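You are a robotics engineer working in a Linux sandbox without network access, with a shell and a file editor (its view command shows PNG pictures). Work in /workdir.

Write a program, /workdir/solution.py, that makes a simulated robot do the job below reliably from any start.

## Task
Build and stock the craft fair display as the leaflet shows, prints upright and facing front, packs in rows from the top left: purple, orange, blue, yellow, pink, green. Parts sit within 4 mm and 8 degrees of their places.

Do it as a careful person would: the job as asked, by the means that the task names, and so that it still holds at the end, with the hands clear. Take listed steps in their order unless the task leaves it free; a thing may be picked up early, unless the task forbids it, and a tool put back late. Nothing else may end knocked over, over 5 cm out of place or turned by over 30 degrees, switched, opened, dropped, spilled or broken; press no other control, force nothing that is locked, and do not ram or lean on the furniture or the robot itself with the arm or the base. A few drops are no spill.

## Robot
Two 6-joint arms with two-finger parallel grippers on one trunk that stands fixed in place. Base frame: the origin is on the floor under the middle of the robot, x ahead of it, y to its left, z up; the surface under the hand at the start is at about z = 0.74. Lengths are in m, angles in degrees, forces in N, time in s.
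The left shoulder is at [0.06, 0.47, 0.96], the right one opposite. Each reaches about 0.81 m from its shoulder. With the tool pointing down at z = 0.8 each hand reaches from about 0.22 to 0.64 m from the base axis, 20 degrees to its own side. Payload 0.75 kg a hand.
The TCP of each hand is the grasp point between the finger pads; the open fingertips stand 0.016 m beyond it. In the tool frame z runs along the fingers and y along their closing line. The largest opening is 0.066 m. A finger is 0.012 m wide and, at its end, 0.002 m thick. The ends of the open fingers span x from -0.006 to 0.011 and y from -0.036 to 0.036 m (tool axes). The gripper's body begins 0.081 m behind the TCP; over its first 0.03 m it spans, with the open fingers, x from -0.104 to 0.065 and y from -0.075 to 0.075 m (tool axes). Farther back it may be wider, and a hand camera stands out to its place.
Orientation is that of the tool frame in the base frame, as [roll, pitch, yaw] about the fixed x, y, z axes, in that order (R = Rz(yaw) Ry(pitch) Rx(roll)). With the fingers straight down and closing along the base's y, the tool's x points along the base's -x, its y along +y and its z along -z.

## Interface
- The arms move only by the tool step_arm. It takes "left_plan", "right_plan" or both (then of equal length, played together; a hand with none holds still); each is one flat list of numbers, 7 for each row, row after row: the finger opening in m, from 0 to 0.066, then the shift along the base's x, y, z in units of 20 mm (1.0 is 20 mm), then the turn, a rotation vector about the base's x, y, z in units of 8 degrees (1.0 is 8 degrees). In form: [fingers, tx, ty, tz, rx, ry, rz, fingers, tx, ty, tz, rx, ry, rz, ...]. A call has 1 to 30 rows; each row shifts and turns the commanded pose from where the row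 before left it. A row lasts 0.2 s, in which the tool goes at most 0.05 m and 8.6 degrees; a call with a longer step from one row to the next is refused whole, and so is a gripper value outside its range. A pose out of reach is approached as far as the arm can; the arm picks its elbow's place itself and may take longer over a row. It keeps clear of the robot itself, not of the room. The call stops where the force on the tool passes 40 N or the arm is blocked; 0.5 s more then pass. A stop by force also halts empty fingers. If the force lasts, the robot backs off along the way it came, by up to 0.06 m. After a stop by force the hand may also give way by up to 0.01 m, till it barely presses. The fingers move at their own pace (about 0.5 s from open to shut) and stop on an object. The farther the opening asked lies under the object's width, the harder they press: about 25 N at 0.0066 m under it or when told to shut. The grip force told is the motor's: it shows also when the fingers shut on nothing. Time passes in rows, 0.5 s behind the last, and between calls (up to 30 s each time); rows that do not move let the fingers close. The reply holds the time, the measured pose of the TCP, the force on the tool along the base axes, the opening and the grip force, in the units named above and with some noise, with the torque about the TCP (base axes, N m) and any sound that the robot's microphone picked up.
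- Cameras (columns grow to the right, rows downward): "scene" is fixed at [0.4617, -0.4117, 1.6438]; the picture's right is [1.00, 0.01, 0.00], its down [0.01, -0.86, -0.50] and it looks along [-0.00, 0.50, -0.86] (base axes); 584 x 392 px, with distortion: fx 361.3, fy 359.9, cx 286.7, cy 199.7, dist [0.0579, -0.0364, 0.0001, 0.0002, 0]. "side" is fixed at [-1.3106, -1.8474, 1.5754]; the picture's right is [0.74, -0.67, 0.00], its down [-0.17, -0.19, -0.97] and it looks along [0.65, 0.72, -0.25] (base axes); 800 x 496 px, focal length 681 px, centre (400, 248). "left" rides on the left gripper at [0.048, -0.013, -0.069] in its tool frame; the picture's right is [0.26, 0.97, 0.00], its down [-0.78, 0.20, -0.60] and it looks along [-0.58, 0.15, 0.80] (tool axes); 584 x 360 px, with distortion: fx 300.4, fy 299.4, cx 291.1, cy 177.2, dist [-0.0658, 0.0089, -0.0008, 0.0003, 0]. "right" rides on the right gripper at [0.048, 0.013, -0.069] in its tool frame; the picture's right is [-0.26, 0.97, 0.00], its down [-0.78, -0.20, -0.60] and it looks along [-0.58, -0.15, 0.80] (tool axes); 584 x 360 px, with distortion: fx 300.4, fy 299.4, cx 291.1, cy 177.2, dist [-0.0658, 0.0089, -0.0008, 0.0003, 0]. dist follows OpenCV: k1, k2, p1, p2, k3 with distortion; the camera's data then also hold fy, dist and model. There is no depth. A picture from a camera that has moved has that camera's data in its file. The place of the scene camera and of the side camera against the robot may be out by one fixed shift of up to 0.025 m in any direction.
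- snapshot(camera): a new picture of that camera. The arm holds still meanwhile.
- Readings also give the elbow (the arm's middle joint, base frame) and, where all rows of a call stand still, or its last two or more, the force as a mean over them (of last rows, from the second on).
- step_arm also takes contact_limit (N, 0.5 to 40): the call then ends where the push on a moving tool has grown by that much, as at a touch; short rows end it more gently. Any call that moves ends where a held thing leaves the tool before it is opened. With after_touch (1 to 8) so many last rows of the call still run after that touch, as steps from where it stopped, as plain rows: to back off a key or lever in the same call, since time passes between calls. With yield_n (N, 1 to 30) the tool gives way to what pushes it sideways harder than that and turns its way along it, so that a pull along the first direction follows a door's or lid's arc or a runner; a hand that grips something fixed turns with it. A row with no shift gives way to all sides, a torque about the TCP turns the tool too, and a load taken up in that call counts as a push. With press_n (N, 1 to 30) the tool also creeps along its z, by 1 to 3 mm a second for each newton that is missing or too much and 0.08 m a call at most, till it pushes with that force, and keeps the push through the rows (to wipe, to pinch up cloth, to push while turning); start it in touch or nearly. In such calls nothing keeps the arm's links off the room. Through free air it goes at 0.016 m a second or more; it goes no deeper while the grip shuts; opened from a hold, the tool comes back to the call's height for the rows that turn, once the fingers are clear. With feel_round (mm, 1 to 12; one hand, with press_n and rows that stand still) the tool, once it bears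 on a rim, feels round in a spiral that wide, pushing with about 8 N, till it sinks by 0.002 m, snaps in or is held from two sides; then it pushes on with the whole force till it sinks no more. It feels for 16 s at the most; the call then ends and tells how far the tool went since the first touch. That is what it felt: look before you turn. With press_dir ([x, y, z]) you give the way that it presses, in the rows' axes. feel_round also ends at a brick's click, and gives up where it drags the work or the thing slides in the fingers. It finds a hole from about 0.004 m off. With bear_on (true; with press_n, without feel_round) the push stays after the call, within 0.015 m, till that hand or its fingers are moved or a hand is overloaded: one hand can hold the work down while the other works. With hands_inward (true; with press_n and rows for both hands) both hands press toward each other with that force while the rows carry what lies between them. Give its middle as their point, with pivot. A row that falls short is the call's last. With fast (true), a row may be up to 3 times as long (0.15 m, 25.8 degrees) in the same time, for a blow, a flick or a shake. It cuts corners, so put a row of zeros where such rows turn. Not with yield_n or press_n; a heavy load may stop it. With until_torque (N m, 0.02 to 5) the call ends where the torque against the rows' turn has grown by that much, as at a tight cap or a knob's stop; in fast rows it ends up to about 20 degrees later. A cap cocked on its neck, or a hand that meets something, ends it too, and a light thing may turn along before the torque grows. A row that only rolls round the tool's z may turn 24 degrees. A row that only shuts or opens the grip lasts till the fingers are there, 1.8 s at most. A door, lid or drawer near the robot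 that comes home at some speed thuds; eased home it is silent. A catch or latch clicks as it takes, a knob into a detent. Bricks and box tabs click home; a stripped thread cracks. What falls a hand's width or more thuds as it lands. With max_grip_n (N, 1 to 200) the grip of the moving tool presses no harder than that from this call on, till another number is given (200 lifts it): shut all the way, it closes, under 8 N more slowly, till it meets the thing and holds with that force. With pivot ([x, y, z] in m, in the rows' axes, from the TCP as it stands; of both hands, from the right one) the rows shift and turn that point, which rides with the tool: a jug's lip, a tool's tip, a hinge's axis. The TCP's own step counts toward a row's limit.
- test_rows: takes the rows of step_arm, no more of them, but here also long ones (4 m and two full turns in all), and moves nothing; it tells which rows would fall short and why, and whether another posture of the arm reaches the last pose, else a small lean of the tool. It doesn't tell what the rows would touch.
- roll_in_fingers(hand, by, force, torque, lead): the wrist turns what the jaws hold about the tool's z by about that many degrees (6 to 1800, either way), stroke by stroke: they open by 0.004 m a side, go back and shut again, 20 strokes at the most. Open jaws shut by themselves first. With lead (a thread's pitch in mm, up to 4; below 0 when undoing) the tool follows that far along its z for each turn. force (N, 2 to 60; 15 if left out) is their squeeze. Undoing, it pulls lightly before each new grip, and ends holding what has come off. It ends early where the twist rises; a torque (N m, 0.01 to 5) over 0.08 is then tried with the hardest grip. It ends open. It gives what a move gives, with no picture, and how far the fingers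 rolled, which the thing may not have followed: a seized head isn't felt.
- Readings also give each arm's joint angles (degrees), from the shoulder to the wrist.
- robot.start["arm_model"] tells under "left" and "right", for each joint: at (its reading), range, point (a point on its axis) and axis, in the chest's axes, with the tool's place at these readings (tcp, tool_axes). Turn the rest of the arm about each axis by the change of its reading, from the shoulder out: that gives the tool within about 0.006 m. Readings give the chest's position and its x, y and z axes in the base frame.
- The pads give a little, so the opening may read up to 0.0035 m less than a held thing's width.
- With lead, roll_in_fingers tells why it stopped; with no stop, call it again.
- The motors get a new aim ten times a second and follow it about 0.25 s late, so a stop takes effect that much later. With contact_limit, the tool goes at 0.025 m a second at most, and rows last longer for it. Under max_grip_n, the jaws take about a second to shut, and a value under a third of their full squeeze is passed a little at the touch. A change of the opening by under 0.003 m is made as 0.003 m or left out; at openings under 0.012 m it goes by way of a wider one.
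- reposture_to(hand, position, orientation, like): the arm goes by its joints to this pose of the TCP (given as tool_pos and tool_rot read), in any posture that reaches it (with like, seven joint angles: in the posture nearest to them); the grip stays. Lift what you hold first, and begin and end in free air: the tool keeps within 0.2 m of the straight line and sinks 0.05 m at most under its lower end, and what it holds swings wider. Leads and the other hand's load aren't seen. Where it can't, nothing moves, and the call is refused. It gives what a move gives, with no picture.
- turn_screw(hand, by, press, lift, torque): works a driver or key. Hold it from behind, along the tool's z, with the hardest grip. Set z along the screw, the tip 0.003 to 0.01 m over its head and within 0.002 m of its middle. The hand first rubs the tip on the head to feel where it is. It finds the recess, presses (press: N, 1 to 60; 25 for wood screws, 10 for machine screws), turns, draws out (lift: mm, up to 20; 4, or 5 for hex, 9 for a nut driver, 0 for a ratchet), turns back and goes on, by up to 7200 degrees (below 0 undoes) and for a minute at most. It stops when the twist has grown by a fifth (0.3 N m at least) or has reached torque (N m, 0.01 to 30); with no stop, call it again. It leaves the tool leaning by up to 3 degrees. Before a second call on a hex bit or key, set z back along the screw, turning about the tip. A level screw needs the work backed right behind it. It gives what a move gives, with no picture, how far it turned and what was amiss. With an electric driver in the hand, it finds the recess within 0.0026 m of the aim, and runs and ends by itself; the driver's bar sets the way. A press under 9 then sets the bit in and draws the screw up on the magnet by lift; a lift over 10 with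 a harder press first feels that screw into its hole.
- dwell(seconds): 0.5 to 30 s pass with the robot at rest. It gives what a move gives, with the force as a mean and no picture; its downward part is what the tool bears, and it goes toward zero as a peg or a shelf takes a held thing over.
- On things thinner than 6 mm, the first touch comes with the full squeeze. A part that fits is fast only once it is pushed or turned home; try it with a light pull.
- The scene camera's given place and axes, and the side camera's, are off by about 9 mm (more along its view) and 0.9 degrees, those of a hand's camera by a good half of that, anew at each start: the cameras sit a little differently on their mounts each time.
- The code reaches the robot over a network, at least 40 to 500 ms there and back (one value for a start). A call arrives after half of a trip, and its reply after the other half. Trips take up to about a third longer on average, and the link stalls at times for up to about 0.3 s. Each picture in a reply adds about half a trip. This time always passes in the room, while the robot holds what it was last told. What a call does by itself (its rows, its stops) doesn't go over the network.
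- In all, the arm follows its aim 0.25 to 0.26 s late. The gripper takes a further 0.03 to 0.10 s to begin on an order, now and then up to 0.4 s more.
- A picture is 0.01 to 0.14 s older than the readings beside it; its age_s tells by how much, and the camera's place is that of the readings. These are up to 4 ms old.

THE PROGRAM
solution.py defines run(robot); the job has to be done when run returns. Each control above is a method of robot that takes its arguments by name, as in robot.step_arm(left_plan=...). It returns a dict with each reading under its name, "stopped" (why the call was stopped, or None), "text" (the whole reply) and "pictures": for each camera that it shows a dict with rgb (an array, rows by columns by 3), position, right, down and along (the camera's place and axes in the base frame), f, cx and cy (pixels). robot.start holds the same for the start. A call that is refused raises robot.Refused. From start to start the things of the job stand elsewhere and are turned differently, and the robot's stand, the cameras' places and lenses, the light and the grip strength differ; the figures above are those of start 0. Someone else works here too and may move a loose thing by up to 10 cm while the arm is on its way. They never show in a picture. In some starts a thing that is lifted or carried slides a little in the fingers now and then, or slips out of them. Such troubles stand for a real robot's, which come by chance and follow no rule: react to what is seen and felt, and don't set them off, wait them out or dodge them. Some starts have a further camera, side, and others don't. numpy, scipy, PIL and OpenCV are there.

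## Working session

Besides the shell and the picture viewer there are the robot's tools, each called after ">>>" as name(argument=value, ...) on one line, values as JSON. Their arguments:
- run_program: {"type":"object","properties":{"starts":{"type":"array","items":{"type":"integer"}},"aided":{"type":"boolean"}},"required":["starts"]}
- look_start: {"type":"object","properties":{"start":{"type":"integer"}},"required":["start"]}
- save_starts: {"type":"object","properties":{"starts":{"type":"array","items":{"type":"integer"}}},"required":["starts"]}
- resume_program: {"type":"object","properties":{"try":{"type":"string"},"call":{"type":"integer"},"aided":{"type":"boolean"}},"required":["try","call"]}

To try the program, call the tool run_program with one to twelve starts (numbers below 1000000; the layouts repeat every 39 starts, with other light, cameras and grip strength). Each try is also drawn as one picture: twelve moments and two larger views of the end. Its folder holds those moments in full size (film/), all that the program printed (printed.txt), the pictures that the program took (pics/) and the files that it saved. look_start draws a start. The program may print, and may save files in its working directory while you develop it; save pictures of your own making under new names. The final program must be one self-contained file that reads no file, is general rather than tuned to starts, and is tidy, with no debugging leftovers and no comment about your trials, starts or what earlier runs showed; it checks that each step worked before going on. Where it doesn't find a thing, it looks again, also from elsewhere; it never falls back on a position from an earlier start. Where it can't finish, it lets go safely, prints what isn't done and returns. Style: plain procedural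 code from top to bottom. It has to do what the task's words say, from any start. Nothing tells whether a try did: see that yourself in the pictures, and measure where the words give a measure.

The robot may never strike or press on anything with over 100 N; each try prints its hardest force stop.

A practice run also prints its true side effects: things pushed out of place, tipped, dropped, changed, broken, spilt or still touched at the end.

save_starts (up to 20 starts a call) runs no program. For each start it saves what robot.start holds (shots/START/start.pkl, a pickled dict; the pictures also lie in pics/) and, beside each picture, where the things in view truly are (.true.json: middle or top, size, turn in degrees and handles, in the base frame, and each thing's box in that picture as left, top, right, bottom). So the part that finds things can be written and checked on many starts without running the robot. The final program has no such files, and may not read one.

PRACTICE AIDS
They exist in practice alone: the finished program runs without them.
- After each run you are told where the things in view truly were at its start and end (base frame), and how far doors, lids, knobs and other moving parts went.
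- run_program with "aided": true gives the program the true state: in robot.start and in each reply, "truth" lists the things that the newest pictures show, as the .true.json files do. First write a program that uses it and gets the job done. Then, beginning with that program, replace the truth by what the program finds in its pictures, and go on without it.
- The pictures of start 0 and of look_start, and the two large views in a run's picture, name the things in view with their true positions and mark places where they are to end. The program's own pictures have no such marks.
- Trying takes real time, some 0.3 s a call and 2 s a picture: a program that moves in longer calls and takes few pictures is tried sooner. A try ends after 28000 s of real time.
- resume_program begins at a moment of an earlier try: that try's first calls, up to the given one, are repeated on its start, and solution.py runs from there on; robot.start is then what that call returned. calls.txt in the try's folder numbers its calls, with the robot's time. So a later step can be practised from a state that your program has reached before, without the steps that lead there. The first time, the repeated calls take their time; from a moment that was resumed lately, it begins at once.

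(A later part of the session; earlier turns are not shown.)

```bash
cd /workdir; wc -l src/*; grep -n "SHORT\|SETBACK" runs/047_start191/log.txt runs/047_start197/log.txt runs/047_start196/log.txt | head -60
```

```text
    90 src/10_geo.py
   174 src/20_shape.py
   237 src/30_kit.py
   242 src/40_fit.py
   223 src/50_arm.py
   492 src/60_look.py
   421 src/70_plan.py
   297 src/80_skill.py
   378 src/90_run.py
  2554 total
runs/047_start191/log.txt:259: 341.6   SHORT left 17.0
runs/047_start191/log.txt:260: 341.6 SETBACK in hand_over no free way for the left arm
runs/047_start191/log.txt:261: 341.6 SETBACK in do_job no free way for the left arm
runs/047_start191/log.txt:265: 341.6   SHORT left 25.2
runs/047_start191/log.txt:266: 341.6 SETBACK in hand_over no free way for the left arm
runs/047_start191/log.txt:267: 341.6 SETBACK in do_job no free way for the left arm
runs/047_start191/log.txt:271: 341.6   SHORT left 14.1
runs/047_start191/log.txt:272: 341.6 SETBACK in hand_over no free way for the left arm
runs/047_start191/log.txt:273: 341.6 SETBACK in do_job no free way for the left arm
runs/047_start191/log.txt:317: 394.6   SHORT left 15.7
runs/047_start191/log.txt:318: 394.6 SETBACK in hand_over no free way for the left arm
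runs/047_start191/log.txt:319: 394.6 SETBACK in do_job no free way for the left arm
runs/047_start191/log.txt:323: 394.6   SHORT left 6.2
runs/047_start191/log.txt:334: 414.2   SHORT left 1.8
runs/047_start197/log.txt:108: 159.1   SHORT left 2.9
runs/047_start197/log.txt:256: 322.5   SHORT left 17.4
runs/047_start197/log.txt:257: 322.5 SETBACK in hand_over no free way for the left arm
runs/047_start197/log.txt:258: 322.5 SETBACK in do_job no free way for the left arm
runs/047_start197/log.txt:262: 322.5   SHORT left 22.7
runs/047_start197/log.txt:263: 322.5 SETBACK in hand_over no free way for the left arm
runs/047_start197/log.txt:264: 322.5 SETBACK in do_job no free way for the left arm
runs/047_start197/log.txt:268: 322.5   SHORT left 15.0
runs/047_start197/log.txt:269: 322.5 SETBACK in hand_over no free way for the left arm
runs/047_start197/log.txt:270: 322.5 SETBACK in do_job no free way for the left arm
runs/047_start197/log.txt:316: 376.7   SHORT left 8.1
runs/047_start197/log.txt:327: 397.0   SHORT left 5.6
runs/047_start197/log.txt:494: 617.8   SHORT right 0.3
runs/047_start196/log.txt:92: 158.0   SHORT left 16.8
runs/047_start196/log.txt:93: 158.0 SETBACK in put_in no free way for the left arm
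runs/047_start196/log.txt:94: 158.0 SETBACK in do_job no free way for the left arm
runs/047_start196/log.txt:98: 158.0   SHORT left 7.0
runs/047_start196/log.txt:160: 249.3   SHORT left 1.8
runs/047_start196/log.txt:194: 290.9   SHORT left 1.7
runs/047_start196/log.txt:469: 675.1   SHORT right 1.1
runs/047_start196/log.txt:505: 739.8   SHORT right 2.9
```

```bash
cd /workdir; cat src/70_plan.py
```

```text
# ---------------------------------------------------------------- planning: room, routes and views

MARGIN, BACK, HOVER = 24, 38, 18
PARKED = np.array([12, -15, 100, 0, 85, 0.0])


def pose_of(part):
    return chain_frame(part.chain)


def in_hand(arm):
    return chain_frame(arm.part.chain[1:])


def other_arm(world, arm):
    return world.arms[arm is world.arms[0]]


def finger_gap(arm):
    return int(round(arm.grip_width if arm.part else arm.opening))


def fixed(world):
    """What stands fast, as obstacles."""
    return ([(shape, world.base.T if name == 'base' else np.eye(4)) for name, shape in world.fixtures.items()]
            + [(shape, np.eye(4)) for shape in world.room] + [(world.stand, world.arms[0].first_base @ inv(world.arms[0].shoulder))])


def bulks(parts):
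    return [(p.kind.berth, pose_of(p)) for p in parts]


def standing(world, but=None):
    return fixed(world) + bulks(p for p in on_table(world) if p is not but)


def arm_bodies(arm, q, opening=None):
    """The shapes of an arm and of what it holds, with their clouds and their frames at q."""
    upper, fore, tool = arm_frames(arm, q)
    shapes = [hand_shape(arm.side, finger_gap(arm) if opening is None else opening), *link_shapes()]
    bodies = [(shape, shape.cloud, F) for shape, F in zip(shapes, (tool, upper, fore))]
    if arm.part:
        bodies.append((arm.part.kind.bulk, arm.part.kind.cloud, tool @ in_hand(arm)))
    return bodies


def swept_by(arm, postures):
    return [(shape, F) for shape, _, frames in arm_bodies(arm, np.array(postures)) for F in frames]


def room_for(arm, q, obstacles, most=MARGIN, opening=None):
    room = np.full(len(q), float(most))
    for shape, cloud, frames in arm_bodies(arm, q, opening):
        close_in(room, cloud, frames, obstacles + [(shoulder_shape(), arm.base)] * (shape is not link_shapes()[0]))
    return room


def posture_cost(q):
    """The price of a nearly stretched elbow or a nearly straight wrist; inf beyond the joints' limits."""
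    cost = (np.maximum(48 - q[..., 2], 0) / 14) ** 2 + (np.maximum(32 - q[..., 4], 0) / 10) ** 2
    return np.where(((q > LOW) & (q < HIGH)).all(-1), cost, np.inf)


def room_cost(room):
    return np.where(room > 2.5, (12 / np.maximum(room, 1)) ** 2, np.inf)


def swing_cost(q, r):
    return np.abs((q - r) * [2, 2, 1.5, 1, 1, 1]).max(-1) / 100


def joint_line(arm, a, b):
    """Postures from a to b, with the rows that it takes to get to each."""
    path = np.linspace(a, b, int(np.abs((b - a) * [7, 7, 5, 2, 2, 1]).max() / 9) + 2)
    tool = tool_at(arm, path)
    far, angle = gap(tool[:-1], tool[1:])
    rows = np.maximum.reduce([far / 40, angle / 7.6, np.abs(np.diff(path, axis=0)).max(1) / 9])
    return path, np.r_[0, np.cumsum(rows + 1e-6)]


def escapes(arm, q):
    """Postures next to q that lead away from the table."""
    tool = tool_at(arm, q)
    moved = joints_for(arm, np.array([raised(tool, 45), raised(tool, 100), raised(drawn_back(tool, 50), 15)]))
    options = np.vstack([moved, q - np.outer([7, 14, 24], np.eye(6)[1])])
    return [q] + list(options[np.isfinite(posture_cost(options)) & (np.abs(options - q).max(1) < 50)])


def find_route(arm, goal, obstacles):
    """The quickest route found that keeps its distance, with the most that it falls short of that distance."""
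    start, rng = arm.plan[-1], np.random.default_rng(0)
    ends = np.array([start, goal])
    end_tools, end_room = tool_at(arm, ends), room_for(arm, ends, obstacles)
    checked = {}

    def overhang(path):
        """A mild price on carrying a part out to the table's front edge."""
        x = tool_at(arm, path)[:, 0, 3]
        return min(min(-190, end_tools[:, 0, 3].min() - 20) - x.min(), 60) / 20 if arm.part else -np.inf

    def shortfall(a, b):
        key = (*a, *b)
        if key not in checked:
            path = joint_line(arm, a, b)[0]
            far, angle = zip(*(gap(T, tool_at(arm, path)) for T in end_tools))
            wanted = (end_room[:, None] - 1.5 + 0.2 * (np.array(far) + np.array(angle))).min(0)
            checked[key] = max((np.minimum(wanted, MARGIN) - room_for(arm, path, obstacles)).max(), overhang(path))
        return checked[key]

    def duration(route):
        return swing_cost(np.array(route[:-1]), np.array(route[1:])).sum()

    pairs = list(itertools.product(escapes(arm, start), escapes(arm, goal)))
    detours = np.clip((start + goal) / 2 + rng.normal([-8, -20, 10, 0, 0, 0], [15, 15, 15, 20, 20, 20], (12, 6)), LOW, HIGH)
    plain = sorted(([start, a, b, goal] for a, b in pairs), key=duration)
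    roundabout = sorted(([start, a, c, b, goal] for a, b in pairs for c in detours), key=duration)
    best = None, np.inf
    for route in plain + roundabout:
        short = -np.inf
        for k in np.argsort([np.abs(b - a).max() for a, b in zip(route, route[1:])]):
            if short < best[1]:
                short = max(short, shortfall(route[k], route[k + 1]))
        if short < best[1]:
            best = route, short
        if best[1] <= 0 or len(checked) > (160 if best[1] > 4 else 70):
            break
    return best


def follow(arm, route):
    """Queue a route, slower at its ends and bends."""
    for a, b in zip(route, route[1:]):
        path, rows = joint_line(arm, a, b)
        if rows[-1] > 0.01:
            pace = np.ones(int(np.ceil(rows[-1] + 1.2)))
            pace[0], pace[-1] = 0.5, 0.3
            at = np.cumsum(pace) / pace.sum() * rows[-1]
            add_rows(arm, np.array([np.interp(at, rows, joint) for joint in path.T]).T)


def make_way(world, arm, bodies, refuge):
    """Queue a move of the arm toward the posture refuge, till it is well clear of the bodies."""
    tool = tool_at(arm, arm.plan[-1])
    options = np.vstack([joints_for(arm, np.array([raised(tool, 70), raised(drawn_back(tool, 70), 60)])),
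                         np.linspace(escapes(arm, arm.plan[-1])[-1], PARKED, 7)])
    options = options[np.isfinite(posture_cost(options))] if refuge is None else refuge[None]
    clear = np.flatnonzero(room_for(arm, options, bodies + standing(world), MARGIN + 20) >= MARGIN + 20 * (refuge is None))
    travel(world, arm, options[clear[0]] if len(clear) else PARKED)


def travel(world, arm, goal, then=(), refuge=None):
    """Queue a safe move to the posture goal, with the other arm clear of it and of the postures in then."""
    other, table = other_arm(world, arm), standing(world)
    if len(then) and room_for(arm, np.array([goal, *then]), swept_by(other, other.plan[-1:])).min() < MARGIN:
        make_way(world, other, swept_by(arm, [arm.plan[-1], goal, *then]), refuge)
    route, short = find_route(arm, goal, table + swept_by(other, other.plan[-1:]))
    if short > 4 and len(then) and not other.part and np.abs(other.plan[-1] - PARKED).max() > 5:
        travel(world, other, PARKED)
        return travel(world, arm, goal)
    if short > MARGIN - 10:
        raise Setback(f'no free way for the {arm.name} arm')
    path, meanwhile = np.vstack([joint_line(arm, a, b)[0] for a, b in zip(route, route[1:])]), other.plan[len(arm.rows):-1]
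    if meanwhile and room_for(arm, path[::2], swept_by(other, meanwhile[::2]), MARGIN + 10).min() < MARGIN + 10:
        pause(arm, len(other.rows) - len(arm.rows))
    pause(other, max(len(arm.rows) - len(other.rows), 0) * bool(other.rows))
    follow(arm, route)


def stand_by(arm, T, obstacles):
    """A pose near T that has room for the errors of a quick move, and from which the way to T is straight."""
    ways = unit([Z, Z - 0.4 * X, Z - X, Z + 0.4 * X, Z - T[:3, 2]])
    steps = np.arange(0, 85, 12.0)
    poses = frame(ways[:, None] * steps[:, None]) @ T
    q = joints_for(arm, poses.reshape(-1, 4, 4))
    room = np.where(np.isfinite(posture_cost(q)), room_for(arm, q, obstacles, MARGIN - 2), -9).reshape(len(ways), -1)
    usable = np.cumprod(room > room[:, :1] - 1, 1)
    return poses[np.unravel_index(np.argmax(usable * (100 + room - 0.08 * steps)), room.shape)]


def hidden(eye, points, obstacles):
    blocked = np.zeros(len(points), bool)
    for shape, T in obstacles:
        local = inv(T)
        blocked |= ray_hits(shape, put(local, eye), (points - eye) @ local[:3, :3].T) < 1
    return blocked


def past_fingers(arm, points):
    """Which points, given in the frame of the arm's camera, lie in its picture and clear of its open fingers."""
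    rays, eye = cells((-0.95, 0.96), (-0.55, 0.56), 0.025) + Z, arm.mount.T
    clear = ~hidden(put(eye, 12 * Z), put(eye, 300 * rays.reshape(-1, 3)), [(hand_shape(arm.side, WIDE_OPEN), np.eye(4))])
    clear = np.pad(clear.reshape(rays.shape[:2]), 1)
    index = np.round((points[..., :2] / np.maximum(points[..., 2:], 1) - rays[0, 0, :2]) / 0.025).astype(int) + 1
    index = np.clip(index, 0, np.array(clear.shape) - 1)
    return clear[index[..., 0], index[..., 1]]


def find_view(world, arm, points, near, far, others, slope=(15, 80), wish=0.7, heading=(-126, 126)):
    """A posture from which the arm's camera sees the points, clear of the table's things and of the others;
    None if there is none. wish is what the sight is worth against the way there."""
    rng, count = np.random.default_rng(world.effort), 5000
    down, heading, distance = (rng.uniform(*span, count) for span in (np.radians(slope), np.radians(heading), (near, far)))
    sight = np.c_[np.cos(down) * np.cos(heading), np.cos(down) * np.sin(heading), -np.sin(down)]
    right = unit(np.cross(sight, rng.normal(size=(count, 3))))
    targets = points.mean(0) + rng.normal(size=(count, 3)) * points.std(0) / 2
    cameras = frame(targets - sight * distance[:, None], np.stack([right, np.cross(sight, right), sight], -1)) @ spin(0, 9)
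    q = joints_for(arm, cameras @ inv(arm.mount.T))
    cost = 0.5 * posture_cost(q) + 1.2 * swing_cost(q, arm.plan[-1]) + distance / 100
    cameras, q, cost = (v[np.isfinite(cost)] for v in (cameras, q, cost))
    framed = past_fingers(arm, put(inv(cameras), points))
    order = np.argsort(cost + wish / (framed.mean(1) + 0.02) ** 1.5)
    obstacles, chosen = standing(world) + others, []
    for some in np.array_split(order, 1 + len(order) // 200):
        chosen += list(some[room_for(arm, q[some], obstacles, MARGIN + 6, WIDE_OPEN) >= MARGIN + 6][:40 - len(chosen)])
        if len(chosen) >= 20:
            break
    for k in chosen:
        cost[k] += wish / ((framed[k] & ~hidden(cameras[k, :3, 3], points, obstacles)).mean() + 0.02) ** 1.5
    return q[min(chosen, key=lambda k: cost[k])] if chosen else None


# ---------------------------------------------------------------- planning: grips and handovers

HANDOVER_COST = 7
POISE, PRESS, TRAIL = 7, 4, 14


def some_grips(grips, rows):
    return Bag(T=grips.T[rows], width=grips.width[rows], cost=grips.cost[rows], lean=grips.lean, sink=grips.sink)


def held_grip(arm):
    return Bag(T=inv(in_hand(arm))[None], width=np.array([arm.grip_width]), cost=np.zeros(1), lean=np.eye(4), sink=0)


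def grip_costs(kind, grips):
    """The price of a grip by itself: far from the part's middle, its weight has a long lever."""
    return grips.cost + (length(put(grips.T, PAD) - kind.shape.centre) / 60) ** 2


def station_costs(arm, kind, grips, pose, lift, obstacles):
    """The price of taking or leaving the part at pose with each grip, and the posture there."""
    T = pose @ grips.lean @ grips.T
    stops = np.stack([T, drawn_back(T, 12), drawn_back(T, 25), drawn_back(T, BACK), raised(T, lift / 2), raised(T, lift)])
    q = joints_for(arm, stops[[0, 3, 5]])
    lever = (np.cross(put(pose, kind.shape.centre) - put(T, PAD), Z) * T[:, :3, 1]).sum(1)
    looking_up = np.maximum((T @ arm.mount.T)[:, 2, 2] + 0.5, 0)
    cost = posture_cost(q).max(0) + (lever / 30) ** 2 + 3 * looking_up + swing_cost(q[0], PARKED) / 2
    cost[np.abs(q - q[0]).max((0, 2)) > 40] = np.inf
    for width in np.unique(grips.width):
        rows = np.flatnonzero(np.isfinite(cost) & (grips.width == width))
        room = np.full(len(rows), 14.0)
        for k, stop in enumerate(stops[:, rows]):
            close_in(room, hand_shape(arm.side, opening_for(width) if k < 4 else int(width)).cloud, stop, obstacles)
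        close_in(room, link_shapes()[1].cloud, arm_frames(arm, q[0, rows])[1], obstacles)
        cost[rows] += room_cost(room)
    return cost, q[0]


def hands_room(giver, given, taken):
    """The room between the two hands for each pair of grips, as one comes in and the other leaves."""
    room = np.full(len(given.T), 16.0)
    for a, b in set(zip(given.width, taken.width)):
        rows = np.flatnonzero((given.width == a) & (taken.width == b))
        part = room[rows]
        for leave, come in [(0, 0), (0, 19), (19, 0), (0, BACK), (BACK, 0)]:
            frames = inv(drawn_back(given.T[rows], leave)) @ drawn_back(taken.T[rows], come)
            close_in(part, hand_shape(-giver.side, opening_for(b)).cloud, frames,
                     [(hand_shape(giver.side, opening_for(a)), np.eye(4))])
        room[rows] = part
    return room


def best_pairs(giver, given, before, taken, after, limit, count=4):
    """The cheapest pairs of grips that fit on the part together, as (price, giver's grip, taker's grip)."""
    i, j = np.flatnonzero(before < limit), np.flatnonzero(after < limit)
    i, j = np.repeat(i, len(j)), np.tile(j, len(i))
    spine = np.array([(3, 0, 10), (0, 0, -10), (0, 0, -30), (0, 0, -50), (0, 0, -85), (0, 60, -85), (0, -60, -85),
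                      (50, 0, -80), (-85, 0, -115), (0, 0, -140)])
    girth = np.array([8, 13, 20, 26, 22, 18, 18, 10, 20, 38])
    order = np.argsort(before[i] + after[j], kind='stable')
    pairs = []
    for first in range(0, min(len(order), 60000), 1500):
        a, b = i[order[first:first + 1500]], j[order[first:first + 1500]]
        if before[a[0]] + after[b[0]] + 1 > limit:
            break
        apart = length(put(given.T[a], spine)[:, :, None] - put(taken.T[b], spine)[:, None]) - girth - girth[:, None]
        likely = apart.min((1, 2)) > np.where(np.maximum(given.width[a], taken.width[b]) > 30, -8, 4)
        a, b = a[likely], b[likely]
        price = before[a] + after[b] + 1.5 * room_cost(hands_room(giver, some_grips(given, a), some_grips(taken, b)))
        pairs = sorted(pairs + [p for p in zip(price, a, b) if p[0] < limit])[:count]
        if len(pairs) == count:
            limit = pairs[-1][0]
    return pairs


def find_meeting(world, giver, given, taken, near, onward, part):
    """Where in the air the part can change hands: its pose, or None. near and onward are the two arms'
    postures before and after; given and taken are single grips."""
    taker, rng, count = other_arm(world, giver), np.random.default_rng(world.effort), 3000
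    between = (giver.base[:3, 3] + taker.base[:3, 3]) / 2
    middles = np.c_[rng.uniform(-150, -30, count), between[1] + rng.uniform(-110, 110, count), rng.uniform(150, 290, count)]
    swings = rng.normal(size=(count, 3)) * rng.uniform(10, 80, (count, 1))
    R = Rotation.from_rotvec(swings, degrees=True).as_matrix() @ (tool_at(giver, near) @ inv(given.T[0]))[:3, :3]
    poses = frame(middles, R) @ frame(-part.kind.shape.centre)
    stops = [joints_for(arm, np.stack([poses @ g.T, drawn_back(poses @ g.T, BACK + 15)])) for arm, g in ((giver, given), (taker, taken))]
    cost = 2 * (swing_cost(stops[0][0], near) + swing_cost(stops[1][0], onward)) + swing_cost(stops[1][0], taker.q)
    for q in stops:
        cost += 2 * posture_cost(q - [0, 0, 12, 0, 8, 0]).max(0) + np.where(np.abs(q[1] - q[0]).max(1) < 30, 0, np.inf)
    chosen = np.argsort(cost)[:150]
    chosen = chosen[np.isfinite(cost[chosen])]
    room, table = np.full(len(chosen), MARGIN + 6.0), standing(world, part)
    close_in(room, part.kind.cloud, poses[chosen], table)
    for arm, q, grip in zip((giver, taker), stops, (given, taken)):
        for k in (0, 1):
            close_in(room, hand_shape(arm.side, opening_for(grip.width[0])).cloud, tool_at(arm, q[k, chosen]), table)
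    for k in chosen[room >= MARGIN + 6][:20]:
        bodies = [arm_bodies(arm, q[:, k], 20)[:3] for arm, q in zip((giver, taker), stops)]
        spare = np.full(2, float(MARGIN))
        for mine, theirs in (bodies, bodies[::-1]):
            for _, cloud, frames in mine:
                close_in(spare, cloud, frames, [(shape, F[0]) for shape, _, F in theirs[1:]])
        if spare.min() >= MARGIN:
            return poses[k]
    return None


def ends_for(world, part, goal, lift, obstacles):
    """For each arm, the price of leaving the part at its goal with each grip, the way round and the posture."""
    ends = {}
    for arm in world.arms:
        found = [station_costs(arm, part.kind, part.kind.grips, goal @ spin(2, t), lift, obstacles) for t in part.kind.turns]
        cost, q = (np.array(column) for column in zip(*found))
        way, rows = cost.argmin(0), np.arange(cost.shape[1])
        ends[arm.name] = Bag(cost=cost[way, rows] + grip_costs(part.kind, part.kind.grips), q=q[way, rows])
    return ends


def plan_from(world, part, arm, grips, before, postures, ends, limit, twice=False):
    """The cheapest way on from one of the grips by a handover, or by two, as a plan; None if there is none."""
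    taker, all_grips = other_arm(world, arm), part.kind.grips
    after, onward = ends[taker.name].cost, ends[taker.name].q
    if twice:
        between, after = grip_costs(part.kind, all_grips), np.full(len(after), np.inf)
        firsts = best_pairs(arm, grips, before, all_grips, between, limit, 300)
        usable = np.where(np.isin(np.arange(len(after)), [b for _, _, b in firsts]), between, np.inf)
        for price, a, _ in reversed(best_pairs(taker, all_grips, usable, all_grips, ends[arm.name].cost, limit, 12)):
            after[a] = price + HANDOVER_COST
        onward = np.tile(PARKED, (len(after), 1))
    for price, a, b in best_pairs(arm, grips, before, all_grips, after, limit - HANDOVER_COST, 8):
        given, taken = some_grips(grips, [a]), some_grips(all_grips, [b])
        pose = find_meeting(world, arm, given, taken, postures[a], onward[b], part)
        if pose is not None:
            return Bag(cost=price + HANDOVER_COST, part=part, arm=arm, grip=given, taken=taken, meeting=pose)
    return None


def lift_for(part):
    return (part.kind.depth if part.state == 'placed' else HOLDER_DEPTH * (part.state == 'stored')) + HOVER + 6


def ways_to_take(world, part, pose, obstacles):
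    """For each arm and each set of grips: the price of taking the part at pose with each grip, and the posture."""
    for arm, grips in itertools.product(world.arms, [part.kind.grips] + part.kind.makeshifts * (part.state == 'loose')):
        yield arm, grips, *station_costs(arm, part.kind, grips, pose, lift_for(part), obstacles)


def plan_pick(world, parts, ends, limit=90):
    """The cheapest of the parts to bring to the goal, with the arm and the grip to take it by.
    After repeated setbacks, the choice is varied."""
    best, starts, rng = None, [], np.random.default_rng(world.effort)
    for part in parts:
        for arm, grips, cost, q in ways_to_take(world, part, pose_of(part), standing(world, part)):
            cost = cost + rng.random(len(cost)) * 5 * max(world.effort - 1, 0)
            starts.append((cost + grip_costs(part.kind, grips), q, part, arm, grips))
            if not grips.sink:
                total = cost + grips.cost - part.kind.grips.cost + ends[arm.name].cost + swing_cost(q, ends[arm.name].q)
                if total.min() < limit:
                    limit = total.min()
                    best = Bag(cost=limit, part=part, arm=arm, grip=some_grips(grips, [total.argmin()]), taken=None)
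    for twice in (False, True):
        for cost, q, part, arm, grips in sorted(starts, key=lambda s: s[0].min()):
            if cost.min() + HANDOVER_COST * (1 + 3 * twice) < limit:
                plan = plan_from(world, part, arm, grips, cost, q, ends, limit, twice)
                if plan:
                    best, limit = plan, plan.cost
    return best


def ease(world, part, pose, obstacles):
    """The price of the easiest grip on the part."""
    return min(100, *((cost + grip_costs(part.kind, grips)).min() for _, grips, cost, _ in ways_to_take(world, part, pose, obstacles)))


def plan_slide(world, part):
    """How a lying part that offers no grip can be slid to where it does, as a plan; None if it can't."""
    pose, shape, points, obstacles = pose_of(part), part.kind.shape, part.kind.cloud.bundles.reshape(-1, 3), standing(world, part)
    axis = np.abs(pose[2, :3]).argmax()
    up = np.eye(3)[axis] * np.sign(pose[2, axis])
    core, options = make_cloud(shape.centre + (points - shape.centre) * np.maximum(1 - 3 / shape.half, 0) + 2 * up), []
    for way in turn(up, np.arange(0, 360, 30.0)) @ np.roll(up, 1):
        shifts, room = np.outer(np.arange(31) * 8.0, way), np.ones(31)
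        poses = pose @ frame(shifts)
        close_in(room, core, poses, obstacles)
        astray = box_distance(world.fixtures['mat'], put(poses, shape.centre) * [1, 1, 0] - Z)
        options += [(ease(world, part, poses[k], obstacles) + astray[k] + k / 3, shifts[:k + 1])
                    for k in (2, 4, 7, 11, 16, 23, 30) if room[1:k + 1].min() > 0]
    R = Rotation.random(2000, np.random.default_rng(world.effort)).as_matrix()
    R = R[R[:, :, 2] @ up < -0.65]
    spot = points.mean(0) + up * ((shape.centre - points.mean(0)) @ up + shape.half[axis] + POISE)
    presses = Bag(T=frame(spot, R) @ frame(-FINGERTIP), width=np.zeros(len(R), int), cost=10 + 10 * R[:, :, 2] @ up,
                  lean=np.eye(4), sink=0)
    for price, shifts in sorted(options, key=lambda option: option[0])[:12]:
        stops = pose @ frame(np.linspace(shifts[0], shifts[-1], 2 + len(shifts) // 5))
        costs = presses.cost + np.max([[station_costs(arm, part.kind, presses, T, HOVER, obstacles)[0] for arm in world.arms]
                                       for T in stops], 0)
        a, k = np.unravel_index(costs.argmin(), costs.shape)
        if price < 100 and costs[a, k] < 60 and shape.half[axis] < 20:
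            return Bag(cost=costs[a, k], part=part, arm=world.arms[a], grip=some_grips(presses, [k]), up=up, shift=shifts[-1])
    return None
```

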